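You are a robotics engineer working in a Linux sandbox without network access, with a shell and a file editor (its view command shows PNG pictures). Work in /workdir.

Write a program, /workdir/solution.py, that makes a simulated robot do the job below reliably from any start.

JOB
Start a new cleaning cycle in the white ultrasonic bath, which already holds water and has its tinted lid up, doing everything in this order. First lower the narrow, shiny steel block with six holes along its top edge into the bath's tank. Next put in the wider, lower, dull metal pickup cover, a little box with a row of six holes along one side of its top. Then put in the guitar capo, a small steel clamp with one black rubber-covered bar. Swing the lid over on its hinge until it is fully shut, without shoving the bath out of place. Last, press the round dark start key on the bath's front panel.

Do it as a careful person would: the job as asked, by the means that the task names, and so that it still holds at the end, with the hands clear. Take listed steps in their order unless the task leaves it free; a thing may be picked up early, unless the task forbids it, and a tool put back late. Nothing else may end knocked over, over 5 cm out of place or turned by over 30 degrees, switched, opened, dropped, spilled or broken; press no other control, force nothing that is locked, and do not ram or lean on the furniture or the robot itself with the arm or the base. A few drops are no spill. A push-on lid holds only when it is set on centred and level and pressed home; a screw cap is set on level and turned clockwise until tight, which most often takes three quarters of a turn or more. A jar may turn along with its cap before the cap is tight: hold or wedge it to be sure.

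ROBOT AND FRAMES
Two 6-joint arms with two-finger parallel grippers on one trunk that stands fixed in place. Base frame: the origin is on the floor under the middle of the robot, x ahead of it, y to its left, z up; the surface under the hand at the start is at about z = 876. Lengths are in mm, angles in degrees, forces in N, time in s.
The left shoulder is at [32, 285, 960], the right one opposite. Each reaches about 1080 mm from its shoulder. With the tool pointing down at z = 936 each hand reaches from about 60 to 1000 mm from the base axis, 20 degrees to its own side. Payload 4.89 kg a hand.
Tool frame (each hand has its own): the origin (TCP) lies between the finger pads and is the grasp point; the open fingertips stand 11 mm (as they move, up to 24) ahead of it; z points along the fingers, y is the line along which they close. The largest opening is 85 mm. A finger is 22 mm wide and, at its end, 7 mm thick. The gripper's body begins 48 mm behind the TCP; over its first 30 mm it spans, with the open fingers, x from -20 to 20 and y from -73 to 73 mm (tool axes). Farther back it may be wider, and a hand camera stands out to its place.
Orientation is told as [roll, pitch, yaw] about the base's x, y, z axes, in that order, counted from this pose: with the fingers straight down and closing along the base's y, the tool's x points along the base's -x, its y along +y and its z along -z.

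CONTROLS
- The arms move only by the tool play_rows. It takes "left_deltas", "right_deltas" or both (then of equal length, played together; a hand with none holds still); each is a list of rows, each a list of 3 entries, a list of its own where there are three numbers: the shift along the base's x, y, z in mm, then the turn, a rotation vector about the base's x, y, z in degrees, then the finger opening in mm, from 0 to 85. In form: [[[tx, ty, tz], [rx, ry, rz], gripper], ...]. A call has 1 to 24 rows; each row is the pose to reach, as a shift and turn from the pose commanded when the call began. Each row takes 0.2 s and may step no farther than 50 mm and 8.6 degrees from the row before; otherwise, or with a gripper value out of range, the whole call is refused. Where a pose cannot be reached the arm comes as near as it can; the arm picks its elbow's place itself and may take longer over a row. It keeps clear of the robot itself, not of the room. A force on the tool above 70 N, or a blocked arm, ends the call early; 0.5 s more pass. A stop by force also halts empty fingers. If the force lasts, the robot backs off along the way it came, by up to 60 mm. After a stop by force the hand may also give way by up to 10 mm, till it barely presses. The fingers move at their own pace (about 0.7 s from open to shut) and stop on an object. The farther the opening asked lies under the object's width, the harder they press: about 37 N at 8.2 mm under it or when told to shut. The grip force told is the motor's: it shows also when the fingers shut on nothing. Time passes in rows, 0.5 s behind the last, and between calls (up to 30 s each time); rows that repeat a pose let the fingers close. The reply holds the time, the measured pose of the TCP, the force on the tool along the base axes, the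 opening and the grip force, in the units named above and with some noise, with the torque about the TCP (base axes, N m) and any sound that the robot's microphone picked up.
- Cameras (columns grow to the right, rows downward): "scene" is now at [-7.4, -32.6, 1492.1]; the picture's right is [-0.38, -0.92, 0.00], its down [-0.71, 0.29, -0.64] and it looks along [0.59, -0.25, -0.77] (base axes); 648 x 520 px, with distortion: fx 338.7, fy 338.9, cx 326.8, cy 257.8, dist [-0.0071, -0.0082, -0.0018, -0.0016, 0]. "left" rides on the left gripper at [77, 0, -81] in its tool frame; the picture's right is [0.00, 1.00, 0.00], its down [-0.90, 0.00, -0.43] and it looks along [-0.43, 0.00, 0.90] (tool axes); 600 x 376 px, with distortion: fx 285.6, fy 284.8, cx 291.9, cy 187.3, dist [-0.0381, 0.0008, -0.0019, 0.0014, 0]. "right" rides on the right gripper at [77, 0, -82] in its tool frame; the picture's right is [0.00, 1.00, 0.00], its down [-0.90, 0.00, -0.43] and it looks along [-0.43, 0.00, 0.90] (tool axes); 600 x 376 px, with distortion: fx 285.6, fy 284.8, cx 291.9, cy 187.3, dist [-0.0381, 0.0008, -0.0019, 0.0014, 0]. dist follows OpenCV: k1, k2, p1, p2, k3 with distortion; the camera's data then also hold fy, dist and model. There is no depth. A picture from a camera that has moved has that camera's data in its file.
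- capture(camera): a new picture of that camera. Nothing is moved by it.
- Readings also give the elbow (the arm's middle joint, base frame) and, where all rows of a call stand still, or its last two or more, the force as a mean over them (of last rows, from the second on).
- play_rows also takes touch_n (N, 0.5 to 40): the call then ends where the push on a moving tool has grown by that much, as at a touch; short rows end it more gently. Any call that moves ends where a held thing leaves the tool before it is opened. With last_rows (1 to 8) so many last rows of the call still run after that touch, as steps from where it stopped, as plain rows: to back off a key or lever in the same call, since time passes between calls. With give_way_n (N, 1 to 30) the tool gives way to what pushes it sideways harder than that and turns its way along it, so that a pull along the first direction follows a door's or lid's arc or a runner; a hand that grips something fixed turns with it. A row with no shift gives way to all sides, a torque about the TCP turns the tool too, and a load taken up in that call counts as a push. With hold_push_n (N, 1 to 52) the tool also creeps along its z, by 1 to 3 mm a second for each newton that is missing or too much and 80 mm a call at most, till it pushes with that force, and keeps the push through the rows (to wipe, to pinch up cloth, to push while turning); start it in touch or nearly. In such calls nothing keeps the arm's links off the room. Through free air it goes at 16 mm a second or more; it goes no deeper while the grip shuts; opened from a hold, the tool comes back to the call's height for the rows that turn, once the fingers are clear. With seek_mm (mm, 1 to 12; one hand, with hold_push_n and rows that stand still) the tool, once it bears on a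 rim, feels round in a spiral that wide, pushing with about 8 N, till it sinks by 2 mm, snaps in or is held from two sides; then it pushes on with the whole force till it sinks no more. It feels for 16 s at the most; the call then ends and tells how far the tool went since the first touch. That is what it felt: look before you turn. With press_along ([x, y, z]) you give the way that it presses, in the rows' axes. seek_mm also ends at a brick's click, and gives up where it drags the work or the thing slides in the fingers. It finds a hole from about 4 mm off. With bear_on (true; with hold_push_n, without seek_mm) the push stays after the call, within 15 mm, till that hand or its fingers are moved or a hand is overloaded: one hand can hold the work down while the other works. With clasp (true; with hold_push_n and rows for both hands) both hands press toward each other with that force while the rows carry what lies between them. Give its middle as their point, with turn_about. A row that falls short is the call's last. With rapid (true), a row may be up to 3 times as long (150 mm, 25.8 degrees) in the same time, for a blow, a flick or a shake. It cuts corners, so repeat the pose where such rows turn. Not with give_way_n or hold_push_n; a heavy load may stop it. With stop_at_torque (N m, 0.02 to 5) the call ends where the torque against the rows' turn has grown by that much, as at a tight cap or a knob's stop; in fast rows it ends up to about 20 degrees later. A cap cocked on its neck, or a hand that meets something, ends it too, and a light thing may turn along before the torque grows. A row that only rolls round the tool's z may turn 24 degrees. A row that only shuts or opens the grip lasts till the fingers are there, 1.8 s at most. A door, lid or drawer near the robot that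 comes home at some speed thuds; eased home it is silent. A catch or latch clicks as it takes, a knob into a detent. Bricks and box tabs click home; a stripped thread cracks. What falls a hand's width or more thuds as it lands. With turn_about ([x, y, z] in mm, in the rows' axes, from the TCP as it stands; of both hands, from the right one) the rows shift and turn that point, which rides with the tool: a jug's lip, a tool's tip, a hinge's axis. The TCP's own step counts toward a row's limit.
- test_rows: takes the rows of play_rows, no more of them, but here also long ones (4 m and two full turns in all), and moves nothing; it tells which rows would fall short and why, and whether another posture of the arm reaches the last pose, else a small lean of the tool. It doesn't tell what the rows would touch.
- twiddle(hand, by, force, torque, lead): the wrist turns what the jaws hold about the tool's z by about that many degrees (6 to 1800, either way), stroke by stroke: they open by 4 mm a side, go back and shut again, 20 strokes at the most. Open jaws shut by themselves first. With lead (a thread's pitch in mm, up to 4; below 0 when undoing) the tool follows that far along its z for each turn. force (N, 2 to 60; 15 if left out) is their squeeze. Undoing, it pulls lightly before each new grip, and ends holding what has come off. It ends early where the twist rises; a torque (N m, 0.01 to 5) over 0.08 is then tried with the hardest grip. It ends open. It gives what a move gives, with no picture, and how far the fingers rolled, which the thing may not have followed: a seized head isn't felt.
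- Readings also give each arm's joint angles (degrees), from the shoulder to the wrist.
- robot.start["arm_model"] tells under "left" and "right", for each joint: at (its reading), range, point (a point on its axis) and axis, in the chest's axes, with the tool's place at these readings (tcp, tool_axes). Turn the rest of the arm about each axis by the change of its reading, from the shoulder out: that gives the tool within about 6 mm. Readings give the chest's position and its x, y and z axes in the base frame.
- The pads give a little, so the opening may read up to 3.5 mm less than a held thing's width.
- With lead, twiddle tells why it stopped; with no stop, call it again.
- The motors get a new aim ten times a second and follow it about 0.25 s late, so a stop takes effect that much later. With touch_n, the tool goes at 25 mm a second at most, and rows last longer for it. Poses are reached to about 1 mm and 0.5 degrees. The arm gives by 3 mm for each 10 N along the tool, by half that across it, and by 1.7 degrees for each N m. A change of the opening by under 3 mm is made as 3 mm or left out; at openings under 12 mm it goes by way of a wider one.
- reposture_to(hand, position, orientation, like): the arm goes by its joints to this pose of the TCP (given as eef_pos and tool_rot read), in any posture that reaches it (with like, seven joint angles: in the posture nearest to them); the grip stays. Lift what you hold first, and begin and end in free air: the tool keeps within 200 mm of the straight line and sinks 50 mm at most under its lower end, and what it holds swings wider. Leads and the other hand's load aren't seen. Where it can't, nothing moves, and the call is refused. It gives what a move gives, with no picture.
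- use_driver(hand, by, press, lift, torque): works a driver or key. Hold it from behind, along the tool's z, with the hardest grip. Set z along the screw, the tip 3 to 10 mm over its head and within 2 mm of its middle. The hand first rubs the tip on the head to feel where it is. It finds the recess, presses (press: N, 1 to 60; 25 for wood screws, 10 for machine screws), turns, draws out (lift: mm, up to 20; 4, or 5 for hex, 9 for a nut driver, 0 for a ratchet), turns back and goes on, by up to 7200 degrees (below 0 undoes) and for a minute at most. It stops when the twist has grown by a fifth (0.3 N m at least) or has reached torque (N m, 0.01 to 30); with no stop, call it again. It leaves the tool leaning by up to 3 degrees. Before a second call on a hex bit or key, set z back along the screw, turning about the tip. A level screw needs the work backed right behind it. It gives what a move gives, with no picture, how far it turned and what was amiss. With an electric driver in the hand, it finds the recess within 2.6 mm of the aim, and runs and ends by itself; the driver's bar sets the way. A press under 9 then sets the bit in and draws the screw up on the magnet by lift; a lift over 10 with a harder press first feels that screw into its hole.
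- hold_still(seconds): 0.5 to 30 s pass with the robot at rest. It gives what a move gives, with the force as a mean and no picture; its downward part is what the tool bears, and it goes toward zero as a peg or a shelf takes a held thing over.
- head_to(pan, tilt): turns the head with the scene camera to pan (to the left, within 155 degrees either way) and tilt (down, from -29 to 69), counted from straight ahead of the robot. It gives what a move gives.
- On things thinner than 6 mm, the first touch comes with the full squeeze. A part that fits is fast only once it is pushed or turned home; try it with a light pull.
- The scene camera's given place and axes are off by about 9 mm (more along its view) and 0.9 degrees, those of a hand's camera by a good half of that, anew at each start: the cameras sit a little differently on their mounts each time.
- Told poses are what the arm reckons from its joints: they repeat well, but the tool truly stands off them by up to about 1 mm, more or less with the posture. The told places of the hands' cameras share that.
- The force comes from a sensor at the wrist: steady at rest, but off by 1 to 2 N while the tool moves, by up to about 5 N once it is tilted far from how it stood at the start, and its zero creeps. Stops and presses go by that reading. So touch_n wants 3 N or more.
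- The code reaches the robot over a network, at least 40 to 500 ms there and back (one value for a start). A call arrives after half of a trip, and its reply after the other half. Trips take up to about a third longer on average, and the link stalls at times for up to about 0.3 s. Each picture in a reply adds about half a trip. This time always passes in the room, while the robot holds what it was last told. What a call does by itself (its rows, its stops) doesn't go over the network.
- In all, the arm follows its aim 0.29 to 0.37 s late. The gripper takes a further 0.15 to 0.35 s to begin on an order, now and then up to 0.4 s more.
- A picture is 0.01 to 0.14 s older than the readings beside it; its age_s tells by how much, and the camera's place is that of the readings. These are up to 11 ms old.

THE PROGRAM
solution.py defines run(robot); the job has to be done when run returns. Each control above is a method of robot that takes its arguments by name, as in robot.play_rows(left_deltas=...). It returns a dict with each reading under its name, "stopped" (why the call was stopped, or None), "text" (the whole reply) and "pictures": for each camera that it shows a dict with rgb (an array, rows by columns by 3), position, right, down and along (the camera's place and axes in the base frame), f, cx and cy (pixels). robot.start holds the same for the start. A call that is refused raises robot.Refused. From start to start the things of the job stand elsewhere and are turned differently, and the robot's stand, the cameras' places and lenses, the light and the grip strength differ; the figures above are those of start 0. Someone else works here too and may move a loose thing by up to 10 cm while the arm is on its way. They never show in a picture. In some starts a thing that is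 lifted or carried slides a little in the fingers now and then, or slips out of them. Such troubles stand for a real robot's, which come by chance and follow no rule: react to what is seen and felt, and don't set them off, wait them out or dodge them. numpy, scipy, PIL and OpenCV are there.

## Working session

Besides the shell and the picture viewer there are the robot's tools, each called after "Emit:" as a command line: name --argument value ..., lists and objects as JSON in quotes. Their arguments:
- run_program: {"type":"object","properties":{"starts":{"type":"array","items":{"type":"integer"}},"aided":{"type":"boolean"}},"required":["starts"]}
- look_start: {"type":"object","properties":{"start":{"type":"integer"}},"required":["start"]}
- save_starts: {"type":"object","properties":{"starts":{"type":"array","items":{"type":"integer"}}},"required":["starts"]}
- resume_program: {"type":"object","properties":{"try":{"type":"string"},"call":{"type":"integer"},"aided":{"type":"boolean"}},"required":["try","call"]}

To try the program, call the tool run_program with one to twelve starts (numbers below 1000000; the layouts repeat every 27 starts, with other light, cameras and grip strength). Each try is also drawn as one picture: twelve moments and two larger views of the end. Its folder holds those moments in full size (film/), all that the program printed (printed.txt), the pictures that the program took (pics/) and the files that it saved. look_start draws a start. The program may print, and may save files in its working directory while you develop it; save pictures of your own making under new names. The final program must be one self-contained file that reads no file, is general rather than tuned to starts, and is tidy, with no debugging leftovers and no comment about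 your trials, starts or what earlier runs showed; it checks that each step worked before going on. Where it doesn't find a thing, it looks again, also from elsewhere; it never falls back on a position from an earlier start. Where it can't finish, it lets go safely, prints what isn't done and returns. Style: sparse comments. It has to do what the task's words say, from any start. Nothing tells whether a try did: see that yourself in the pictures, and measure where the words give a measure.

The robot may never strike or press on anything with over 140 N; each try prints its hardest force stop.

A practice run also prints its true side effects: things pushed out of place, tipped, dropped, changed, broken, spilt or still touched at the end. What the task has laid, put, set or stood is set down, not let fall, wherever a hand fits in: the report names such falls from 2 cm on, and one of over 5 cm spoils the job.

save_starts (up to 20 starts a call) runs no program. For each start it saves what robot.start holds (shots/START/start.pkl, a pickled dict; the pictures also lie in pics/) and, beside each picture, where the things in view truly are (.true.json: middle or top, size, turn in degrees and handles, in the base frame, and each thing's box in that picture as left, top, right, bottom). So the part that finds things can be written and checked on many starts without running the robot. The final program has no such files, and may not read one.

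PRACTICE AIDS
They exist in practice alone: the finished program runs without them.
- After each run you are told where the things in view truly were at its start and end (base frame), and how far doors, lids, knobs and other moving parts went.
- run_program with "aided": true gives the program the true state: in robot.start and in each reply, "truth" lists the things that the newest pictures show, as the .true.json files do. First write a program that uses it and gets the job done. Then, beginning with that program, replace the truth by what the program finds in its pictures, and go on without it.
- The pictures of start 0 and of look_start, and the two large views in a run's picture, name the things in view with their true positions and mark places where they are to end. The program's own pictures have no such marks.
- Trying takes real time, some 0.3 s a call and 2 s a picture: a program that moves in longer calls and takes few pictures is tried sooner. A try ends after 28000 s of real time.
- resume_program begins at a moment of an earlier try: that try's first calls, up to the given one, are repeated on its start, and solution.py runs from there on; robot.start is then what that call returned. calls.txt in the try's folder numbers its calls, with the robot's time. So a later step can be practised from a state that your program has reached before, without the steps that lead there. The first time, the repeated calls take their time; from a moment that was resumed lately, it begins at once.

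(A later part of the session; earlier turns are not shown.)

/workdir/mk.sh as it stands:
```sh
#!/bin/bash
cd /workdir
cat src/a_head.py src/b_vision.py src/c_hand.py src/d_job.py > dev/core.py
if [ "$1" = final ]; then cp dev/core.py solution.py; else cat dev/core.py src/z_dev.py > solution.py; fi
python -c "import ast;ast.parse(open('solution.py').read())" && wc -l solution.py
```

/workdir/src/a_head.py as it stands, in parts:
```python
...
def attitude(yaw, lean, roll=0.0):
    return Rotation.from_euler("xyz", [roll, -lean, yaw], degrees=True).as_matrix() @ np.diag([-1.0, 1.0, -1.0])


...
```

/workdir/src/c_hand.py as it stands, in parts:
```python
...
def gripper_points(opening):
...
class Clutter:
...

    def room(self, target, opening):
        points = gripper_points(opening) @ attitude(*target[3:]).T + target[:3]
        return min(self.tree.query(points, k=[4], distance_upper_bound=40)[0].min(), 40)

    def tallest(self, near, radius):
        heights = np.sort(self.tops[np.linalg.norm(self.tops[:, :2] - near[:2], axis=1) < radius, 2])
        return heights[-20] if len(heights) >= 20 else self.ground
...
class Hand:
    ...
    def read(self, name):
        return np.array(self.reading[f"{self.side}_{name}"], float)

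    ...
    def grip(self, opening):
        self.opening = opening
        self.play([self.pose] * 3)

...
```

```bash
cd /workdir && cat src/b_vision.py
```

```text
# Pictures

def blur(image, sigma):
    return cv2.GaussianBlur(image, (0, 0), sigma)


def band(image, fine, coarse):
    return blur(image, fine) - blur(image, coarse)


def sample(image, uv):
    flat = np.asarray(uv, np.float32).reshape(-1, uv.shape[-2], 2)
    return cv2.remap(image, flat, None, cv2.INTER_LINEAR).reshape(uv.shape[:-1] + image.shape[2:])


def shrunk(mask, size):
    return cv2.erode(mask.astype(np.uint8), np.ones((size, size)), borderValue=0)


def peak_offset(before, peak, after):
    return (after - before) / (4 * peak - 2 * before - 2 * after + 1e-9)


def climb(score, start, steps):
    options = dict(initial_simplex=np.vstack([start, start + np.diag(steps)]), xatol=0.05, fatol=1e-3, maxfev=400)
    best = minimize(lambda values: -score(values), start, method="Nelder-Mead", options=options)
    return best.x, -best.fun


class View:
    """A hand camera's picture; mount is the camera's correction (shift, turn) in its own axes."""

    def __init__(self, picture, mount, opening):
        self.rgb = picture["rgb"].astype(np.float32)
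        self.log, self.blue = np.log(self.rgb.mean(2) + 12), np.log(self.rgb[..., 2] + 12)
        self.tones = blur(self.rgb, 0.6) / np.percentile(self.rgb, 90, axis=(0, 1)).astype(np.float32)
        self.K = np.array([[picture["f"], 0, picture["cx"]], [0, picture["fy"], picture["cy"]], [0, 0, 1]])
        self.dist = np.array(picture["dist"], float)
        u, _, vt = np.linalg.svd(np.array([picture[key] for key in ("right", "down", "along")], float).T)
        self.told = np.array(picture["position"], float), u @ vt
        self.correct(mount)
        rows, columns = np.indices(self.log.shape)
        side = np.abs(columns - picture["cx"])
        fingers = (rows > 218) & (side > 1.1 * opening - 22) & (side < 1.3 * opening + 55 + 1.5 * (rows - 218))
        self.clear = (~fingers).astype(np.float32)

    def correct(self, mount):
        position, axes = self.told
        self.position, self.axes = position + axes @ mount[:3], axes @ turn(mount[3:])

    def project(self, points):
        local = (points - self.position) @ self.axes
        depth = np.maximum(local[..., 2], 1e-3)
        x, y = local[..., 0] / depth, local[..., 1] / depth
        r2 = np.minimum(x * x + y * y, 4)
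        k1, k2, p1, p2, k3 = self.dist
        radial = 1 + r2 * (k1 + r2 * (k2 + r2 * k3))
        u = x * radial + 2 * p1 * x * y + p2 * (r2 + 2 * x * x)
        v = y * radial + p1 * (r2 + 2 * y * y) + 2 * p2 * x * y
        return np.stack([u, v], -1) * self.K.diagonal()[:2] + self.K[:2, 2]

    def bearings(self, uv):
        flat = cv2.undistortPoints(np.asarray(uv, float).reshape(-1, 1, 2), self.K, self.dist)[:, 0]
        return np.c_[flat, np.ones(len(flat))]

    def on_level(self, uv, z):
        rays = self.bearings(uv) @ self.axes.T
        return self.position + rays * ((z - self.position[2]) / np.minimum(rays[:, 2], -1e-3))[:, None]

    def shows(self, uv):
        return sample(self.clear, uv) > 0.99


def match_on_bench(a, b, grid, reach):
    maps = []
    for view in (a, b):
        uv = view.project(grid)
        valid = view.shows(uv) & (np.linalg.norm(grid - view.position, axis=2) < 480)
        maps.append((band(sample(view.log, uv), 1.2, 6), valid))
    (first, first_valid), (second, second_valid) = maps
    inner = shrunk(first_valid & second_valid, 41 + 2 * reach)
    corners = cv2.goodFeaturesToTrack(first, 120, 1e-4, 14, mask=inner, blockSize=15)
    pairs, wide = [], 18 + reach
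    for u, v in [] if corners is None else corners[:, 0].astype(int):
        score = cv2.matchTemplate(second[v - wide:v + wide + 1, u - wide:u + wide + 1],
                                  first[v - 18:v + 19, u - 18:u + 19], cv2.TM_CCOEFF_NORMED)
        row, column = np.unravel_index(score.argmax(), score.shape)
        if score.max() < 0.6 or min(row, column) == 0 or max(row, column) == 2 * reach:
            continue
        local = score[row - 1:row + 2, column - 1:column + 2].astype(float)
        slope = np.array([local[1, 2] - local[1, 0], local[2, 1] - local[0, 1]]) / 2
        mixed = (local[2, 2] + local[0, 0] - local[0, 2] - local[2, 0]) / 4
        bend = -np.array([[np.diff(local[1], 2)[0], mixed], [mixed, np.diff(local[:, 1], 2)[0]]])
        if np.linalg.eigvalsh(bend)[0] > 0.012:
            shift = np.array([column, row]) - reach + np.linalg.solve(bend, slope)
            pairs.append([a.project(grid[v, u]), b.project(grid[v, u] + [*shift, 0])])
    pairs = np.array(pairs)
    return (a, b, a.bearings(pairs[:, 0]), b.bearings(pairs[:, 1])) if len(pairs) else None


def calibrate(views, centre):
    """The camera's mounting error and the bench's height, from marks on the bench seen in several pictures."""
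    def misses(values):
        for view in views:
            view.correct(values[:6])
        errors = [(values - start) / [12, 12, 12, 1.5, 1.5, 1.5, 12]]
        for a, b, first, second in matches:
            rays = [first @ a.axes.T, second @ b.axes.T]
            rays = [ray[:, :2] / ray[:, 2:] for ray in rays]
            hits = [view.position[:2] + ray * (values[6] - view.position[2]) for view, ray in zip((a, b), rays)]
            gap, parallax = hits[0] - hits[1], rays[0] - rays[1]
            parallax /= np.linalg.norm(parallax, axis=1)[:, None]
            errors += [gap[:, 0] * parallax[:, 1] - gap[:, 1] * parallax[:, 0], 0.7 * (gap * parallax).sum(1)]
        return np.concatenate(errors)

    values = start = np.r_[np.zeros(6), centre[2]]
    for reach, scales in ((24, (4, 1.5, 0.6)), (5, (0.35,))):
        grid = level_grid([*centre[:2], values[6]], 330, 1.0)
        matches = [match for a, b in itertools.combinations(views, 2) if (match := match_on_bench(a, b, grid, reach))]
        if sum(len(match[2]) for match in matches) < 40:
            return None
        for scale in scales:
            values = least_squares(misses, values, loss="cauchy", f_scale=scale, x_scale=[5, 5, 5, 1, 1, 1, 5]).x
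        errors = misses(values)
    return (values[:6], values[6]) if np.median(np.abs(errors)) < 0.6 else None


def surface_points(views, bench):
    """Points on whatever stands on the bench, by sweeping level planes through pictures from nearby places."""
    def mean(image):
        return cv2.blur(image, (7, 7))

    def spread(image):
        return np.sqrt(np.maximum(mean(image ** 2), 0))

    details = [band(view.log, 0.7, 3) for view in views]
    pixels = np.stack(np.indices(details[0].shape)[::-1], -1)[::4, ::4] + 1.5
    points, step = [], 4e-5
    for view, detail in zip(views, details):
        rays = (view.bearings(pixels) @ view.axes.T).reshape(*pixels.shape[:2], 3)
        rays /= -np.minimum(rays[..., 2:], -0.1)
        nearness = np.arange(1 / 1300, 1 / max(130, view.position[2] - bench - 200), step)
        own_spread, scores = spread(detail), []
        for level in nearness:
            score = view.clear
            for other, other_detail in zip(views, details):
                if other is not view:
                    uv = cv2.resize(other.project(view.position + rays / level).astype(np.float32), detail.shape[::-1])
                    warped = sample(other_detail, uv)
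                    agreement = mean(detail * warped) / (own_spread * spread(warped) + 2e-5)
                    score = np.minimum(score, agreement * sample(other.clear, uv))
            scores.append(score[2::4, 2::4].copy())
        scores = np.array(scores)
        best = scores[1:-1].argmax(0) + 1
        before, peak, after = (np.take_along_axis(scores, best[None] + i, 0)[0] for i in (-1, 0, 1))
        rival = np.where(np.abs(np.arange(len(scores))[:, None, None] - best) > 4, scores, 0).max(0)
        sure = (peak > np.max([rival + 0.15, before, after], axis=0)) & (peak > 0.7) & (np.minimum(before, after) > 0.3)
        level = nearness[best] + step * peak_offset(before, peak, after)
        points.append(view.position + rays[sure] / level[sure, None])
    points = np.vstack(points)
    squat = points * [1, 1, 0.6]
    return points[cKDTree(squat).query_ball_point(squat, 7, return_length=True) >= 7]


def edge(a, b, lighter, count=14):
    """Points along an edge, each with the edge's direction and the way to its lighter side."""
    a, b = np.array(a, float), np.array(b, float)
    along = (b - a) / np.linalg.norm(b - a)
    return np.array([[point, along, lighter] for point in np.linspace(a, b, count)])


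def contrast(view, edges, origin, axes, reach=1.2):
    """The step in each colour across the edges, and which of their points the picture shows."""
    points, along, lighter = np.moveaxis(edges @ axes.T, 1, 0)
    uv, ahead, aside = view.project(np.stack([points, points + along, points + lighter]) + origin)
    normal = (ahead - uv) @ [[0, 1], [-1, 0]]
    normal *= (reach * np.sign((normal * (aside - uv)).sum(1)) / (np.linalg.norm(normal, axis=1) + 1e-9))[:, None]
    shown = view.shows(uv + normal) & view.shows(uv - normal)
    return (sample(view.tones, uv + normal) - sample(view.tones, uv - normal)) * shown[:, None], shown


# The block and the cover

def dark_spots(view, origin, axes, half):
    step, sigma = 0.7, 1.8
    grid = level_grid(np.zeros(3), half, step) @ axes.T + origin
    uv = view.project(grid)
    smooth = blur(sample(view.log, uv), sigma)
    xx, yy, xy = (cv2.Sobel(smooth, -1, *order) / 4 for order in ((2, 0), (0, 2), (1, 1)))
    pit = ((xx + yy) / 2 - np.hypot((xx - yy) / 2, xy)) * sigma ** 2 * shrunk(view.shows(uv), 7)
    rows, columns = np.nonzero((pit == cv2.dilate(pit, np.ones((7, 7)))) & (pit > 0.03))
    shift = [peak_offset(pit[rows - j, columns - i], pit[rows, columns], pit[rows + j, columns + i])
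             for i, j in ((1, 0), (0, 1))]
    return grid[rows, columns] + step * np.transpose(shift) @ axes[:, :2].T, pit[rows, columns]


def hole_rows(view, origin, axes, half):
    """Rows of just six evenly spaced holes, as they appear on a plane near them."""
    spots, shade = dark_spots(view, origin, axes, half)
    if len(spots) < 6:
        return []
    tree, rows = cKDTree(spots), []
    pairs = tree.query_pairs(6.4 * HOLE_PITCH, output_type="ndarray")
    pairs = pairs[np.linalg.norm(spots[pairs[:, 0]] - spots[pairs[:, 1]], axis=1) > 4 * HOLE_PITCH]
    first, last = spots[pairs[:, :1]], spots[pairs[:, 1:]]
    gaps, index = tree.query(first + (last - first) * (np.arange(-1, 7) / 5)[:, None])
    even = gaps[:, 1:7].max(1) < 0.8
    for gap, row in zip(gaps[even], index[even]):
        level = np.median(shade[row[1:7]])
        longer = any(gap[end] < 1.5 and shade[row[end]] > 0.5 * level for end in (0, 7))
        if level > 0.085 and shade[row[1:7]].min() > 0.35 * level and not longer:
            rows.append(spots[row[1:7]])
    return rows


@functools.cache
def rectangle(length, width):
    x, y = length / 2, width / 2
    return np.vstack([edge((3 - x, s * y, 0), (x - 3, s * y, 0), (0, s, 0)) for s in (1, -1)]
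                     + [edge((s * x, 3 - y, 0), (s * x, y - 3, 0), (s, 0, 0)) for s in (1, -1)])


def outline_match(views, top, yaw, size):
    steps = np.array([contrast(view, rectangle(*size[:2]), top, about_z(yaw))[0] for view in views])
    sides = np.linalg.norm(steps.reshape(len(views), 4, -1, 3).mean(2), axis=2)
    return float(np.tanh(sides / 0.25).mean())


def find_boxes(views, near, half):
    """The block and the cover where their holes face up; the holes' pitch gives their height."""
    rows, count = [], np.arange(6) - 2.5
    for view in views:
        for holes in hole_rows(view, near + 27 * UP, np.eye(3), half):
            pitch = count @ holes / (count @ count)
            rows.append((view.position + (holes.mean(0) - view.position) * HOLE_PITCH / np.linalg.norm(pitch), heading(pitch)))
    parts = []
    while rows:
        same = [np.linalg.norm(row[0] - rows[0][0]) < 12 for row in rows]
        middle = np.mean([row[0] for row in itertools.compress(rows, same)], axis=0)
        yaw = rows[0][1] + np.mean([wrap(row[1] - rows[0][1], 180) for row in itertools.compress(rows, same)])
        rows = [row for row, used in zip(rows, same) if not used]
        options = []
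        for name, facing, offset in ((BLOCK, yaw, 0), (COVER, yaw, COVER_HOLES_Y), (COVER, yaw + 180, COVER_HOLES_Y)):
            top = middle - about_z(facing) @ [0, offset, 0]
            part = Part(name, top - SIZES[name][2] * UP, wrap(facing), SIZES[name])
            options.append((outline_match(views, top, facing, part.size) - min(0.2, abs(part.foot[2] - near[2]) / 60), part))
        match, part = max(options, key=lambda option: option[0])
        if match > 0.25:
            parts.append(part)
    return parts


# The capo

def drawn(strokes, points):
    cover = np.zeros(points.shape[:-1])
    for line, width in strokes:
        for a, b in itertools.pairwise(np.array(line, float)):
            share = np.clip((points[..., :2] - a) @ (b - a) / np.sum((b - a) ** 2), 0, 1)
            gap = np.linalg.norm(points[..., :2] - a - share[..., None] * (b - a), axis=-1)
            cover = np.maximum(cover, np.clip(width / 2 - gap + 0.5, 0, 1))
    return cover.astype(np.float32)


def likeness(a, b):
    a, b = a - a.mean(), b - b.mean()
    return float(a @ b / np.sqrt((a @ a) * (b @ b) + 1e-12))


def capo_guesses(view, centre, half):
    step = 1.25
    grid, window = level_grid(centre, half + 40, step), level_grid(np.zeros(3), 40, step)
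    uv, room = view.project(grid), len(window) // 2
    ridges = np.tanh(band(sample(view.blue, uv), 0.8, 2.2) / 0.15) * shrunk(view.shows(uv), 7)
    energy = np.sqrt(cv2.blur(ridges ** 2, window.shape[:2]) + 0.01)[room:-room, room:-room]
    guesses = []
    for yaw, flipped in itertools.product(range(0, 360, 6), (False, True)):
        shape = band(drawn(CAPO_STEEL, window @ lying(yaw, flipped)), 0.9, 2.2)
        score = cv2.matchTemplate(ridges, shape / np.linalg.norm(shape), cv2.TM_CCORR) / energy
        row, column = np.unravel_index(score.argmax(), score.shape)
        guesses.append((score.max(), grid[row + room, column + room], yaw, flipped))
    return [guess[1:] for guess in sorted(guesses, key=lambda guess: -guess[0])[:5]]


@functools.cache
def capo_pattern():
    window = level_grid(np.zeros(3), 42, 1.0)
    steel, rubber = drawn(CAPO_STEEL, window), drawn(CAPO_RUBBER, window)
    return window, band(steel, 0.9, 2.8), (blur(steel, 2.5) > 0.04) & (blur(rubber, 1) < 0.2)


def capo_match(views, centre, axes):
    """How well the capo's steel lines, which are bright in blue on any ground, show at this pose."""
    window, shape, near = capo_pattern()
    total = 0.0
    for view in views:
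        uv = view.project(window @ axes.T + centre)
        used = near & view.shows(uv)
        if used.sum() > 0.5 * near.sum():
            seen = np.tanh(band(sample(view.blue, uv), 0.6, 2.8) / 0.25)
            total += likeness(seen[used], shape[used]) * np.sqrt(used.sum() / near.sum())
    return total / len(views)


def find_capo(views, near, half):
    best, found = 0.58, []
    for centre, yaw, flipped in capo_guesses(views[0], near + CAPO_LINES_Z * UP, half):
        values, match = climb(lambda v: capo_match(views, v[:3], lying(v[3], flipped)), np.r_[centre, yaw], [1.5, 1.5, 3, 3])
        if match > best:
            best, found = match, [Part(CAPO, values[:3] - CAPO_LINES_Z * UP, wrap(values[3]), SIZES[CAPO], flipped)]
    return found


def find_part(name, views, near, half):
    parts = [part for part in (find_capo if name == CAPO else find_boxes)(views, near, half) if part.name == name]
    return min(parts, key=lambda part: np.linalg.norm(part.foot - near), default=None)


# The bath

@functools.cache
def bath_edges(lid_up):
    edges = [edge((-67.5, -85, 4), (-67.5, 85, 4), UP), edge((-67.5, 7, 33.5), (-67.5, 52, 33.5), UP, 8),
             edge((-67.5, 55.2, 18), (-67.5, 55.2, 32), (0, 1, 0), 6), edge((-67.5, 4.7, 18), (-67.5, 4.7, 32), (0, -1, 0), 6)]
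    edges += [edge((-65, s * 95, 8), (-65, s * 95, 98), (0, -s, 0), 10) for s in (1, -1)]
    for angle in range(0, 360, 30):
        _, out, along = turn([angle, 0, 0]).T
        edges.append([[KEY + [1, 0, 0] + 8.8 * out, along, out]])
    if lid_up:
        edges += [edge((-54.5, -70, 102), (-54.5, 70, 102), (-1, 0, 0)), edge((52.3, -70, 102), (52.3, 70, 102), (1, 0, 0))]
        for s in (1, -1):
            edges += [edge((-50, s * 83, 102), (45, s * 83, 102), (0, s, 0)),
                      edge((-60, s * 94.5, 102), (60, s * 94.5, 102), (0, -s, 0)),
                      edge((67.5, s * 30, 102), (67.5, s * 85, 102), (-1, 0, 0), 7)]
    return np.vstack(edges)


def fit_bath(view, guess, lid_up, spread):
    """The bath near a guess, and how well its edges show."""
    def score(values, reach):
        steps, shown = contrast(view, edges, np.r_[values[:2], guess.foot[2]], about_z(values[2]), reach)
        return np.tanh(steps[:, 2] / 0.4).sum() / max(shown.sum(), 0.5 * len(edges))

    edges, pivot = bath_edges(lid_up), guess.point(DISPLAY)
    starts = [np.r_[(pivot - about_z(guess.yaw + yaw) @ (DISPLAY + [x, y, 0]))[:2], guess.yaw + yaw]
              for x, y, yaw in itertools.product(*(np.arange(-s, s + 1, 4) for s in spread))]
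    values = max(starts, key=lambda start: score(start, 3))
    for reach in (2.5, 1.2):
        values, match = climb(lambda v: score(v, reach), values, [2, 2, 1.5])
    return match, Bath(np.r_[values[:2], guess.foot[2]], values[2])


def find_bath(view, bench, lid_up, last=None):
    """The best fit among the last known place and those where cyan digits glow."""
    red, green, blue = np.moveaxis(view.rgb, 2, 0)
    glow = blur(np.clip(np.minimum(green, blue) - red - 10, 0, None) * (view.rgb.max(2) > 150), 4) * view.clear
    rows, columns = np.nonzero((glow == cv2.dilate(glow, np.ones((41, 41)))) & (glow > 2))
    fits = [fit_bath(view, last, lid_up, (8, 8, 4))] if last else []
    for i in np.argsort(-glow[rows, columns])[:3]:
        patches, _ = ndimage.label(glow > 0.3 * glow[rows[i], columns[i]])
        middle = ndimage.center_of_mass(patches == patches[rows[i], columns[i]])[::-1]
        guess = Bath(view.on_level([middle], bench + DISPLAY[2])[0] - DISPLAY, 0.0)
        fits.append(fit_bath(view, guess, lid_up, (8, 12, 40)))
    return max(fits, key=lambda fit: fit[0], default=(0.0, None))


def lid_angle(view, bath, angles):
    rim = np.vstack([edge((-135, -85, 1), (-135, 85, 1), (-1, 0, 0), 28)]
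                    + [edge((-130, s * 94, 1), (-30, s * 94, 1), (0, s, 0)) for s in (1, -1)])
    scores = [np.tanh(contrast(view, rim, bath.point(HINGE), about_z(bath.yaw) @ turn([0, angle, 0]), 1.5)[0][:, 0] / 0.2).mean()
              for angle in angles]
    return max(scores), angles[np.argmax(scores)]
```

```bash
cd /workdir && cat src/d_job.py; cat src/z_dev.py
```

```text
# The job

STEREO = [(-25, -25), (20, 0), (-25, 25)]
SEARCH_SPOTS = list(itertools.product((360, 580), range(-1000, 700, 240)))


@dataclass
class Hold:
    """A part in the fingers; offset leads from the TCP to its foot, at zero yaw, while the hand leans so."""
    part: Part
    width: float
    lean: float
    offset: np.ndarray
    turn: float


class Job:
    def __init__(self, robot):
        self.robot, self.bench, self.bath, self.seen = robot, NOMINAL_BENCH, None, {}
        self.main, self.helper = Hand(robot, "left"), Hand(robot, "right")

    def park(self, hand):
        rest = pose([360, hand.sign * 560, self.bench + 370])
        if np.abs(hand.pose - rest).max() > 10:
            hand.move(at_height(hand.pose, max(hand.pose[2], self.bench + 200)), rest)

    def take(self, hand):
        """Clears the other hand away and, the first time, calibrates this one's camera."""
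        self.park(self.helper if hand is self.main else self.main)
        for y in (100, 0, 200) if hand is self.main else (430, 300, 150):
            if hand.mount is not None:
                break
            centre, views = np.array([425, hand.sign * y, self.bench]), []
            for dx, dy, z, yaw, lean in ((0, 0, 275, 0, 0), (-40, 60, 225, -70, 0), (60, -40, 205, 0, -30),
                                         (0, -60, 245, 70, 10), (-40, 20, 205, 10, 25)):
                stop = pose(centre + [dx, dy, z], yaw, lean)
                if hand.reaches(stop):
                    hand.move(stop, stop)
                    views.append(hand.look())
            if len(views) > 3 and (result := calibrate(views, centre)):
                hand.mount = result[0]
                if hand is self.main:
                    self.bench = result[1]
                for view in views:
                    self.seen.update({part.name: part.foot for part in find_boxes([view], centre, 380)})
        if hand.mount is None:
            raise Trouble(f"the {hand.side} camera could not be calibrated")
        return hand

    def nearer_hand(self, spot):
        return self.main if spot[1] * self.main.sign > -330 else self.helper

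    # The bath

    def search_bath(self, lid_up=True):
        hand = self.take(self.main)
        hand.opening = 85.0
        for y, yaw in ((150, 0), (250, 20), (0, -20), (-250, -20)):
            stop = pose([480, y * hand.sign, self.bench + 285], yaw * hand.sign, 35)
            if hand.reaches(*hand.route(stop)):
                hand.move(*hand.route(stop), stop)
                match, bath = find_bath(hand.look(), self.bench, lid_up)
                if match > 0.3:
                    self.bath = bath
                    hand.move(*[bath.pose([-230, 0, 215], 25)] * 2)
                    if self.sight_bath(0.5, lid_up):
                        return
        raise Trouble("the bath is not to be seen")

    def sight_bath(self, least, lid_up=True, view=None):
        match, bath = find_bath(view or self.main.look(), self.bench, lid_up, self.bath)
        if match > least:
            self.bath = bath
        return match > least

    def least_lean(self, leans, route):
        for lean in leans:
            if self.main.reaches(*route(lean)):
                return lean
        raise Trouble("the bath is out of reach")

    def tank_lean(self):
        return self.least_lean(range(23, 38, 2), lambda lean: [self.bath.pose(point, lean) for point in (
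            [-200, 0, 200], [15, 50, 175], [15, -30, 150], [15, -30, 75])])

    # Finding and taking parts

    def search(self, name):
        near = self.seen.pop(name, np.array([450, self.helper.sign * 700 * (name == CAPO), self.bench]))
        for spot in sorted(SEARCH_SPOTS, key=lambda spot: np.linalg.norm(spot - near[:2])):
            spot = np.array([*spot, self.bench])
            views = self.take(self.nearer_hand(spot)).views_over(spot, 375, [(0, 0)])
            if views and (part := find_part(name, views, spot, 330)):
                self.seen[name] = part.foot
                return
        raise Trouble(f"the {name} is not to be seen")

    def inspect(self, name, hand):
        spot = np.r_[self.seen[name][:2], self.bench]
        views = self.take(hand).views_over(spot, 335, STEREO)
        part = find_part(name, views, spot, 200) if views else None
        if part:
            self.seen[name] = part.foot
            if np.linalg.norm((part.foot - spot)[:2]) < 45:
                return part, Clutter(surface_points(views, self.bench), part.foot[2], part)
        else:
            self.search(name)
        return None, None

    def plan(self, hand, part, clutter, choices, leans):
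        options = []
        for (rank, grip), reverse, lean in itertools.product(enumerate(choices), (False, True), leans):
            target = grasp_pose(part, grip, reverse, lean)
            room = clutter.room(target, grip.width + grip.play)
            if room > 2.5:
                options.append((5 * rank + 0.03 * abs(target[3]) + 0.1 * lean - min(room, 16), target, (grip, reverse, lean)))
        for _, target, option in sorted(options, key=lambda option: option[0]):
            if hand.reaches(*hand.route(shifted(target, -6 * UP))):
                return option
        return None

    def pick(self, hand, part, grip, reverse, lean):
        hand.opening = grip.width + grip.play
        above = shifted(grasp_pose(part, grip, reverse, lean), 55 * UP)
        hand.move(*hand.route(above), above)
        close = find_part(part.name, [hand.look()], part.foot, 70)
        period = 180 if part.name == BLOCK else 360
        if not close or np.linalg.norm((close.foot - part.foot)[:2]) > 9 or abs(wrap(close.yaw - part.yaw, period)) > 9:
            raise Trouble(f"the {part.name} is not where it was")
        part = replace(part, foot=np.r_[close.foot[:2], part.foot[2]], yaw=part.yaw + wrap(close.yaw - part.yaw, period))
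        target = grasp_pose(part, grip, reverse, lean)
        hand.settle(shifted(target, 55 * UP))
        touched = hand.feel(shifted(target, 5 * UP if grip.bite < 5 else 0))
        if grip.bite < 5 and not touched:
            hand.feel(shifted(target, -8 * UP), speed=6, touch=3)
            sunk = hand.pose[2] + heel(hand.opening, lean)[2] - part.foot[2]
            touched = sunk > 5.5
            if not touched:
                part = replace(part, foot=part.foot + sunk * UP)
                hand.move(shifted(target, sunk * UP), speed=30)
        if touched:
            raise Trouble(f"the fingers met something beside the {part.name}")
        hand.grip(0)
        if not hand.holds(grip.width):
            hand.grip(grip.width + grip.play)
            raise Trouble(f"the grip on the {part.name} missed")
        here = hand.pose
        offset = (part.foot - here[:3]) @ about_z(here[3])
        offset[1] = (part.foot - target[:3]) @ about_z(target[3])[:, 1]
        hand.held = Hold(part, grip.width, lean, offset, part.yaw - target[3])

    def carry(self, hand, *targets, speed=150.0):
        try:
            hand.move(*targets, speed=speed)
        finally:
            self.check_hold(hand)

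    def check_hold(self, hand):
        held = hand.held
        if not hand.holds(held.width):
            self.seen[held.part.name], hand.held = np.r_[hand.pose[:2], self.bench], None
            raise Trouble(f"the {held.part.name} slipped out")

    def lift(self, hand, clutter):
        part = hand.held.part
        rise = max(65, clutter.tallest(part.foot, 140) + 30 - part.foot[2])
        self.carry(hand, shifted(hand.pose, 15 * UP), speed=40)
        self.carry(hand, shifted(hand.pose, (rise - 15) * UP), speed=100)

    def free_spot(self, hand):
        middle = np.array([390.0, 0.0, self.bench])
        views = hand.views_over(middle, 335, STEREO)
        if not views:
            raise Trouble("the middle of the bench is out of reach")
        clutter = Clutter(surface_points(views, self.bench), self.bench)
        spots = (level_grid(np.zeros(3), 60, 10) * [1, 2, 1] + middle).reshape(-1, 3)
        room = np.minimum(clutter.tree.query(spots, k=[25])[0][:, 0], 130)
        return spots[np.argmax(room - 0.1 * np.linalg.norm(spots - middle, axis=1))]

    def set_down(self, hand, spot):
        held = hand.held
        for yaw in sorted(wrap(np.array([0, 180, 45, -45, 135, -135]) - held.turn), key=abs):
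            target = pose(spot - about_z(yaw) @ held.offset, yaw, held.lean)
            over = at_height(target, max(hand.pose[2], target[2] + 75))
            if hand.reaches(at_height(hand.pose, over[2]), over, target):
                break
        self.carry(hand, at_height(hand.pose, over[2]), over, shifted(target, 35 * UP))
        if not hand.feel(shifted(target, 9 * UP), touch=3):
            hand.feel(shifted(target, -8 * UP), speed=8, touch=3)
        hand.grip(held.width + 16)
        self.seen[held.part.name], hand.held = spot, None
        hand.move(shifted(hand.pose, 40 * UP), speed=60)

    def fetch(self, name, lean):
        """Ends with the part in the main hand, held across and at the lean that the tank needs."""
        hand = None
        for _ in range(6):
            if name not in self.seen:
                self.search(name)
            hand = hand or self.nearer_hand(self.seen[name])
            part, clutter = self.inspect(name, hand)
            if not part:
                hand = None
            elif hand is self.main and (option := self.plan(hand, part, clutter, grips(part)[:1], [lean])):
                self.pick(hand, part, *option)
                return self.lift(hand, clutter)
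            elif option := self.plan(hand, part, clutter, grips(part), (0, 8, 16, 24)):
                spot = self.free_spot(hand)
                self.pick(hand, part, *option)
                self.lift(hand, clutter)
                self.set_down(hand, spot)
                hand = None
            else:
                hand = self.helper if hand is self.main else self.main
        raise Trouble(f"no way to take the {name}")

    # The steps

    def lower(self, end):
        """Sets the held part on the tank's floor, toward one end of it or in its middle."""
        hand, held = self.main, self.main.held
        y = end * (48 if held.width < 25 else 12) if end else 5

        def foot_at(x, z, aside=0):
            return self.bath.pose(np.array([x, y + aside, z]) - held.offset, held.lean)

        front = foot_at(-150, 125)
        halfway = np.r_[hand.pose[:3] + 0.45 * (front - hand.pose)[:3], front[3:]]
        self.carry(hand, at_height(halfway, max(halfway[2], hand.pose[2])), front, front)
        if not self.sight_bath(0.25):
            raise Trouble("the bath is not where it was")
        self.carry(hand, foot_at(-125, 120), foot_at(0, 116), speed=90)
        if not self.sight_bath(0.4):
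            raise Trouble("the tank is not where it was")
        for aside in (0, -3 * (end or -1), 3 * (end or -1)):
            hand.settle(foot_at(0, 116, aside))
            if not hand.feel(foot_at(0, TANK_FLOOR + 9, aside)):
                hand.feel(foot_at(0, TANK_FLOOR - 9, aside), speed=8, touch=3)
            self.check_hold(hand)
            height = self.bath.local(hand.pose)[2] + held.offset[2] - TANK_FLOOR
            if height < (7 if aside == 0 else 19):
                break
            self.carry(hand, foot_at(0, 116, aside), speed=60)
        else:
            raise Trouble(f"the {held.part.name} did not go down into the tank")
        hand.grip(held.width + 5)
        hand.held = None
        if end and held.width >= 25:
            self.nudge(end, held.lean)
        hand.move(at_height(hand.pose, self.bench + TANK_RIM + 12 - heel(0, held.lean)[2]), speed=60)

    def nudge(self, end, lean):
        """Slides a wide part to the tank's end with shut fingers, which leaves the middle free."""
        def heel_at(y, z):
            return self.bath.pose(np.array([-7, end * y, TANK_FLOOR + z]) - heel(0, lean), lean)

        hand = self.main
        hand.move(at_height(hand.pose, heel_at(0, 26)[2]), speed=40)
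        hand.grip(0)
        if not hand.feel(heel_at(-24, 26), heel_at(-24, 6)):
            hand.feel(heel_at(23, 6), speed=20, touch=3.5)
        hand.move(shifted(hand.pose, about_z(self.bath.yaw) @ [0, -6 * end, 6]), speed=40)

    def overview(self):
        hand = self.main
        hand.opening = 85.0
        stop = self.bath.pose([-120, 0, 280], 45)
        hand.move(*([self.bath.pose([-80, 0, 190], hand.pose[4])] if hand.pose[2] < self.bench + 190 else []), stop, stop)
        return hand.look()

    def load(self, name, end):
        if not self.bath:
            self.search_bath()
        self.fetch(name, self.tank_lean())
        self.lower(end)
        self.overview()

    def shut_lid(self):
        def heel_at(angle, radius, lean):
            return self.bath.pose(HINGE + turn([0, angle, 0]) @ [-radius, 58, 0] - heel(0, lean), lean)

        hand, view = self.take(self.main), self.overview()
        if self.sight_bath(0.75, view=view):
            angle = lid_angle(view, self.bath, np.arange(40, 104, 0.5))[1]
            lean = self.least_lean(range(45, 72, 3), lambda lean: [
                heel_at(angle - 10, 170, lean), heel_at(angle + 17, 160, lean), heel_at(angle + 19, 120, lean)])
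            hand.grip(0)
            hand.move(heel_at(angle - 10, 165, lean), heel_at(angle + 14, 152, lean), heel_at(angle + 16, 120, lean), speed=100)
            hand.move(*[heel_at(step, 118, lean) for step in np.linspace(angle + 6, 10, 9)], speed=40)
            hand.feel(heel_at(-2, 118, lean), speed=6, touch=3)
            hand.move(shifted(hand.pose, 30 * UP), speed=60)
        hand.opening = 85.0
        hand.move(*[self.bath.pose([-110, 0, 200], 30)] * 2)
        view = hand.look()
        if not self.sight_bath(0.4, False, view):
            self.search_bath(False)
            raise Trouble("the bath is not where it was")
        match, angle = lid_angle(view, self.bath, np.arange(-4, 40, 0.5))
        if match < 0.62 or angle > 2:
            raise Trouble("the lid is not shut")

    def press_key(self):
        lean, yaw = 35, -12
        corner = about_z(yaw) @ attitude(0, lean) @ [-11, 5, tip_length(0)]

        def corner_at(depth):
            return self.bath.pose(KEY + [depth, 0, 0] - corner, lean, yaw)

        hand = self.take(self.main)
        hand.move(*[self.bath.pose([-160, -20, 150], 35)] * 2)
        if not self.sight_bath(0.4, False):
            self.search_bath(False)
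            raise Trouble("the bath is not where it was")
        hand.grip(0)
        hand.move(shifted(corner_at(-30), 40 * UP), corner_at(-25), speed=70)
        hand.settle(corner_at(-25))
        clicked = False
        if not hand.feel(corner_at(-5), speed=12, touch=3):
            hand.play([corner_at(-5)] * 3)
            free = hand.read("wrist_force")
            for depth in np.arange(-4, 6, 0.6):
                hand.play([corner_at(depth)] * 3)
                push = (free - hand.read("wrist_force")) @ about_z(self.bath.yaw)[:, 0]
                clicked = "click" in hand.reading["text"]
                if clicked:
                    hand.play([corner_at(depth + 0.9)] * 3)
                if clicked or push > 4:
                    break
        hand.move(corner_at(-30), shifted(corner_at(-40), 60 * UP), self.bath.pose([-200, 0, 200], 30), speed=80)
        if not clicked:
            raise Trouble("the key did not click")

    def recover(self):
        """Brings both hands up into free air, and what they hold back onto the bench."""
        for hand in (self.main, self.helper):
            if hand.pose[2] < self.bench + 150:
                hand.move(at_height(hand.pose, self.bench + 160), speed=60)
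            if self.bath and self.bath.local(hand.pose)[0] > -200 and abs(self.bath.local(hand.pose)[1]) < 200:
                hand.move(shifted(hand.pose, about_z(self.bath.yaw) @ [-220 - self.bath.local(hand.pose)[0], 0, 0]), speed=90)
            if hand.held:
                self.set_down(hand, hand.held.part.foot)

    def attempt(self, step, tries):
        for _ in range(tries):
            try:
                self.recover()
                step()
                return True
            except (Trouble, self.robot.Refused) as trouble:
                print(f"Trouble: {trouble}.")
        return False

    def leave(self):
        self.main.opening = self.helper.opening = 85.0
        self.park(self.main)
        self.park(self.helper)


def run(robot):
    job = Job(robot)
    steps = [("putting in the block", lambda: job.load(BLOCK, 1), 7), ("putting in the cover", lambda: job.load(COVER, -1), 7),
             ("putting in the capo", lambda: job.load(CAPO, 0), 7), ("shutting the lid", job.shut_lid, 4),
             ("pressing the start key", job.press_key, 3)]
    while steps and job.attempt(*steps[0][1:]):
        steps.pop(0)
    job.attempt(job.leave, 3)
    print("Not done: " + ", ".join(step[0] for step in steps) + "." if steps else "Done.")


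import pickle, sys, time
class Spy:
    def __init__(self, robot):
        self.r, self.start, self.Refused, self.log, self.last, self.T = robot, robot.start, robot.Refused, [], {}, {}
        self.f = open("trace.txt", "w"); self.n = 0; self.t = 0
        self.last = {k: v for k, v in robot.start.items() if k not in ("pictures", "truth", "text")}
    def say(self, *a): print(*a, file=self.f, flush=True)
    def tag(self):
        f, names = sys._getframe(2), []
        while f:
            if "self" in f.f_locals and isinstance(f.f_locals["self"], Job) and f.f_code.co_name not in ("attempt", "carry"): names.append(f.f_code.co_name)
            f = f.f_back
        return "<".join(names[:2])
    def note(self, r):
        for t in r.get("truth") or []:
            if t["name"] in ("tremolo block", "pickup cover", "capo", "ultrasonic bath", "bath lid", "start key"):
                s = (t["centre"], t.get("yaw"), t.get("tilt"), t.get("now"))
                if self.T.get(t["name"]) != s: self.say("      TRUE", t["name"], *[x for x in s if x is not None])
                self.T[t["name"]] = s
    def test_rows(self, **k):
        r = self.r.test_rows(**k); self.n += 1
        if "short" in r["text"]: self.say("   test", self.tag(), r["text"][:110])
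        return r
    def play_rows(self, **k):
        r = self.r.play_rows(**k); self.n += 1; s = "left" if "left_deltas" in k else "right"
        self.last.update({k: v for k, v in r.items() if k not in ("pictures", "truth", "text")})
        heard = [l for l in r["text"].split("\n") if l.startswith("heard")]
        self.say(f"#{self.n} {r['t']:.1f} {self.tag()} {s[0]}", r[s + "_eef_pos"], r[s + "_tool_rot"], "F", r[s + "_wrist_force"], "w", r[s + "_grip_width"], r[s + "_grasp_force"], (r["stopped"] or "")[:150], *heard)
        self.note(r)
        return r
    def capture(self, camera):
        r = self.r.capture(camera=camera); self.n += 1
        self.say(f"#{self.n} pic {len(self.log)} {self.tag()}"); self.note(r)
        hand = [h for h in (JOB.main, JOB.helper) if h.side == camera][0]
        self.log.append(dict(tag=self.tag(), camera=camera, pic=r["pictures"][camera], truth=r.get("truth"), reading=dict(self.last), mount=hand.mount, z=JOB.bench,
                             held=hand.held and dict(vars(hand.held), part=vars(hand.held.part)), bath=JOB.bath and vars(JOB.bath)))
        return r
    def __getattr__(self, n): return getattr(self.r, n)

def brief(x):
    if isinstance(x, (tuple, list)): return "(" + " ".join(brief(v) for v in x) + ")"
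    if hasattr(x, "__dataclass_fields__"): return brief(list(vars(x).values()))
    if isinstance(x, (np.ndarray, float, np.floating)): return str(np.round(x, 2))
    return str(x)

def spied(f, name):
    def g(*a, **k):
        r = f(*a, **k); SPY.say("   ", name, brief(r)); return r
    return g

real_run, real_init = run, Job.__init__
def init(self, robot):
    global JOB
    JOB = self; real_init(self, robot)
Job.__init__ = init
for n in [n for n in ("calibrate", "find_part", "find_bath", "lid_angle", "pose_in_hand", "find_fallen") if n in globals()]: globals()[n] = spied(globals()[n], n)
for n in ("plan", "free_spot", "least_lean"): setattr(Job, n, spied(getattr(Job, n), n))
Clutter.room = spied(Clutter.room, "room")
real_trouble = Trouble.__init__
Trouble.__init__ = lambda self, m: (SPY.say("!!! TROUBLE", m), real_trouble(self, m))[1]

def run(robot):
    global SPY
    np.set_printoptions(suppress=True, linewidth=200)
    SPY = Spy(robot)
    try: real_run(SPY)
    finally: pickle.dump(dict(start=robot.start, log=SPY.log), open("log.pkl", "wb"))
```

```bash
cd /workdir && python - <<'E'
import re
p='src/c_hand.py'; s=open(p).read()
s=s.replace('''    def room(self, target, opening):
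        points = gripper_points(opening) @ attitude(*target[3:]).T + target[:3]
        return min(self.tree.query(points, k=[4], distance_upper_bound=40)[0].min(), 40)
''','''    def room(self, target, opening):
        """The clearance of the whole gripper, and of its parts behind the pads."""
        points = gripper_points(opening)
        gaps = self.tree.query(points @ attitude(*target[3:]).T + target[:3], k=[4], distance_upper_bound=40)[0][:, 0]
        return min(gaps.min(), 40), min(gaps[points[:, 2] < -10].min(), 40)
''')
open(p,'w').write(s)
p='src/d_job.py'; s=open(p).read()
s=s.replace('''            room = clutter.room(target, grip.width + grip.play)
            if room > 2.5:
                options.append((5 * rank + 0.03 * abs(target[3]) + 0.1 * lean - min(room, 16), target, (grip, reverse, lean)))
''','''            room, headroom = clutter.room(target, grip.width + grip.play)
            if room > 4:
                cost = 5 * rank + 0.03 * abs(target[3]) + 0.1 * lean - min(room, 12) - 0.6 * min(headroom, 20)
                options.append((cost, target, (grip, reverse, lean)))
''')
open(p,'w').write(s)
E
./mk.sh; cat dev/near.py | head -30; cat dev/show.py
```

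```text
1071 solution.py
import json,glob,numpy as np
for s in range(27):
    T={}
    for f in glob.glob(f'shots/{s}/pics/*.true.json'):
        j=json.load(open(f))
        for t in (j if isinstance(j,list) else j.get('things',j.get('truth',[]))): T[t['name']]=t
    if s==3:
        for n,t in T.items():
            if np.hypot(t['centre'][0]-624,t['centre'][1]+843)<200: print({k:v for k,v in t.items() if k!='box'})
        print(sorted(T))
    out=[]
    for n in ('tremolo block','pickup cover','capo'):
        if n not in T: out.append(n+' unseen'); continue
        c=np.array(T[n]['centre'][:2]); L=[]
        for m,t in T.items():
            if m==n or 'size' not in t or 'foot_top_z' not in t: continue
            a=np.radians(t.get('yaw',0)); d=c-np.array(t['centre'][:2]); l=np.array([d[0]*np.cos(a)+d[1]*np.sin(a),-d[0]*np.sin(a)+d[1]*np.cos(a)])
            g=np.linalg.norm(np.maximum(np.abs(l)-np.array(t['size'][:2])/2,0)); h=t['foot_top_z'][1]-876
            if g<75+h*.3 and h>6: L.append(f"{m[:9]}:{g:.0f}/h{h:.0f}")
        out.append(f"{n[:4]}({c[0]:.0f},{c[1]:.0f},{T[n]['yaw']:.0f}) "+' '.join(L))
    print(s,' | '.join(out))
import sys,pickle,cv2,numpy as np,re
def show(runs,pat,cols=3,sc=1.,out='v/a.jpg',flip=False):
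    ims=[]
    for run in runs:
      L=pickle.load(open(f'{run}/log.pkl','rb'))['log']
      for i,e in enumerate(L):
        if re.search(pat,e['tag']):
            im=e['pic']['rgb'][...,::-1].copy(); im=cv2.resize(im,None,fx=sc,fy=sc,interpolation=cv2.INTER_CUBIC if sc>1 else cv2.INTER_AREA)
            cv2.putText(im,f"{run.split('/')[-1]} {i} {e['tag']}",(5,15),0,.5,(0,255,255),1); ims.append(im)
    h=max(i.shape[0] for i in ims);w=max(i.shape[1] for i in ims)
    M=np.zeros((h*((len(ims)+cols-1)//cols),w*cols,3),np.uint8)
    for k,i in enumerate(ims): M[k//cols*h:k//cols*h+i.shape[0],k%cols*w:k%cols*w+i.shape[1]]=i
    cv2.imwrite(out,M,[1,90])
if __name__=='__main__':
    show(sys.argv[5:],sys.argv[1],int(sys.argv[2]),float(sys.argv[3]),sys.argv[4])
```

Emit:
run_program --starts '[108,111]' --aided true

```text
start 108: the program ran to its end; ended at 394 s after 252 calls; force stops 0; side effects: none; picture: runs/008_start108/film.png
truly, at the start (base frame, mm): tremolo block middle [361.0, 127.0, 894.0], turned -58.0 degrees; ultrasonic bath middle [960.0, 90.0, 929.0], turned -90.0 degrees; pickup cover middle [513.0, -59.0, 885.0], turned -120.0 degrees; capo middle [472.0, -778.0, 885.0], turned 54.0 degrees; bath lid middle [1012.0, 90.0, 1052.0], turned to 75.0 degrees (shut 0.0, open 100.0); start key middle [892.0, 40.0, 902.0], slid to -0.0 (shut 0.0, open 2.0); oiling tin middle [590.0, 200.0, 882.0], turned -90.0 degrees; fourth tuning key middle [577.0, 70.0, 886.0], turned to -0.0 degrees (shut 0.0, open 360.0); fifth tuning key middle [577.0, 34.0, 886.0], turned to -0.0 degrees (shut 0.0, open 360.0); press lever middle [784.0, 368.0, 1142.0], turned to -0.0 degrees (shut 0.0, open 110.0); sixth tuning key middle [577.0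, -2.0, 886.0], turned to -0.0 degrees (shut 0.0, open 360.0); press ram middle [720.0, 400.0, 1012.0], slid to 0.0 (shut 0.0, open 24.0); third tuning key middle [683.0, 70.0, 886.0], turned to 0.0 degrees (shut 0.0, open 360.0); second tuning key middle [683.0, 34.0, 886.0], turned to 0.0 degrees (shut 0.0, open 360.0); fret middle [730.0, 250.0, 900.0], slid to 0.0 (shut 0.0, open 2.0)
truly, at the end (base frame, mm): tremolo block middle [959.0, 139.0, 943.0], turned -1.0 degrees; ultrasonic bath middle [960.0, 90.0, 929.0], turned -90.0 degrees; bath lid middle [958.0, 90.0, 986.0], turned to -0.0 degrees (shut 0.0, open 100.0); start key middle [892.0, 40.0, 902.0], slid to -0.0 (shut 0.0, open 2.0); felt rubbing block middle [570.0, -610.0, 891.0], turned -10.0 degrees
truly, parts that move: bath lid turns from 0 (shut) to 100 (open) degrees: 75 at the start, -0 to 75 on the way, -0 at the end; start key slides from 0 (shut) to 2 (open) mm: -0 at the start, -0 to 1.1 on the way, -0 at the end; fourth tuning key turns from 0 (shut) to 360 (open) degrees: -0 at the start, -0 to -0 on the way, -0 at the end; fifth tuning key turns from 0 (shut) to 360 (open) degrees: -0 at the start, -0 to -0 on the way, -0 at the end; press lever turns from 0 (shut) to 110 (open) degrees: -0 at the start, -0 to -0 on the way, -0 at the end; sixth tuning key turns from 0 (shut) to 360 (open) degrees: -0 at the start, -0 to -0 on the way, -0 at the end; press ram slides from 0 (shut) to 24 (open) mm: 0 at the start, 0 to 0 on the way, 0 at the end; third tuning key turns from 0 (shut) to 360 (open) degrees: 0 at the start, 0 to 0 on the way, 0 at the end
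Trouble: the grip on the pickup cover missed.
Trouble: the pickup cover slipped out.
Done.

start 111: the program ran to its end; ended at 421 s after 259 calls; force stops 0; side effects: none; picture: runs/008_start111/film.png
truly, at the start (base frame, mm): tremolo block middle [331.0, -140.0, 894.0], turned 40.0 degrees; ultrasonic bath middle [910.0, 90.0, 929.0], turned -90.0 degrees; pickup cover middle [308.0, -28.0, 885.0], turned 48.0 degrees; capo middle [624.0, -843.0, 885.0], turned -90.0 degrees; bath lid middle [962.0, 90.0, 1052.0], turned to 75.0 degrees (shut 0.0, open 100.0); start key middle [842.0, 40.0, 902.0], slid to -0.0 (shut 0.0, open 2.0); press lever middle [734.0, 368.0, 1142.0], turned to -0.0 degrees (shut 0.0, open 110.0); oiling tin middle [540.0, 200.0, 882.0], turned -90.0 degrees; fourth tuning key middle [527.0, 70.0, 886.0], turned to -0.0 degrees (shut 0.0, open 360.0); fifth tuning key middle [527.0, 34.0, 886.0], turned to -0.0 degrees (shut 0.0, open 360.0); press ram middle [670.0, 400.0, 1012.0], slid to 0.0 (shut 0.0, open 24.0); sixth tuning key middle [527.0, -2.0, 886.0], turned to -0.0 degrees (shut 0.0, open 360.0); third tuning key middle [633.0, 70.0, 886.0], turned to 0.0 degrees (shut 0.0, open 360.0); fret middle [680.0, 250.0, 900.0], slid to 0.0 (shut 0.0, open 2.0); guitar neck middle [580.0, -207.0, 891.0], turned 90.0 degrees; second tuning key middle [633.0, 34.0, 886.0], turned to 0.0 degrees (shut 0.0, open 360.0)
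truly, at the end (base frame, mm): tremolo block middle [910.0, 141.0, 943.0], turned 0.0 degrees; ultrasonic bath middle [910.0, 90.0, 929.0], turned -90.0 degrees; bath lid middle [908.0, 90.0, 986.0], turned to -0.0 degrees (shut 0.0, open 100.0); start key middle [842.0, 40.0, 902.0], slid to -0.0 (shut 0.0, open 2.0); felt rubbing block middle [520.0, -610.0, 891.0], turned -10.0 degrees; press ram middle [670.0, 400.0, 1012.0], slid to 0.0 (shut 0.0, open 24.0); press lever middle [734.0, 368.0, 1142.0], turned to -0.0 degrees (shut 0.0, open 110.0)
truly, parts that move: bath lid turns from 0 (shut) to 100 (open) degrees: 75 at the start, -0 to 75 on the way, -0 at the end; start key slides from 0 (shut) to 2 (open) mm: -0 at the start, -0 to 1.3 on the way, -0 at the end; press lever turns from 0 (shut) to 110 (open) degrees: -0 at the start, -0 to -0 on the way, -0 at the end; fourth tuning key turns from 0 (shut) to 360 (open) degrees: -0 at the start, -0 to -0 on the way, -0 at the end; fifth tuning key turns from 0 (shut) to 360 (open) degrees: -0 at the start, -0 to -0 on the way, -0 at the end; press ram slides from 0 (shut) to 24 (open) mm: 0 at the start, 0 to 0 on the way, 0 at the end; sixth tuning key turns from 0 (shut) to 360 (open) degrees: -0 at the start, -0 to -0 on the way, -0 at the end; third tuning key turns from 0 (shut) to 360 (open) degrees: 0 at the start, 0 to 0 on the way, 0 at the end
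Trouble: the capo is not where it was.
Trouble: the capo is not where it was.
Done.
```

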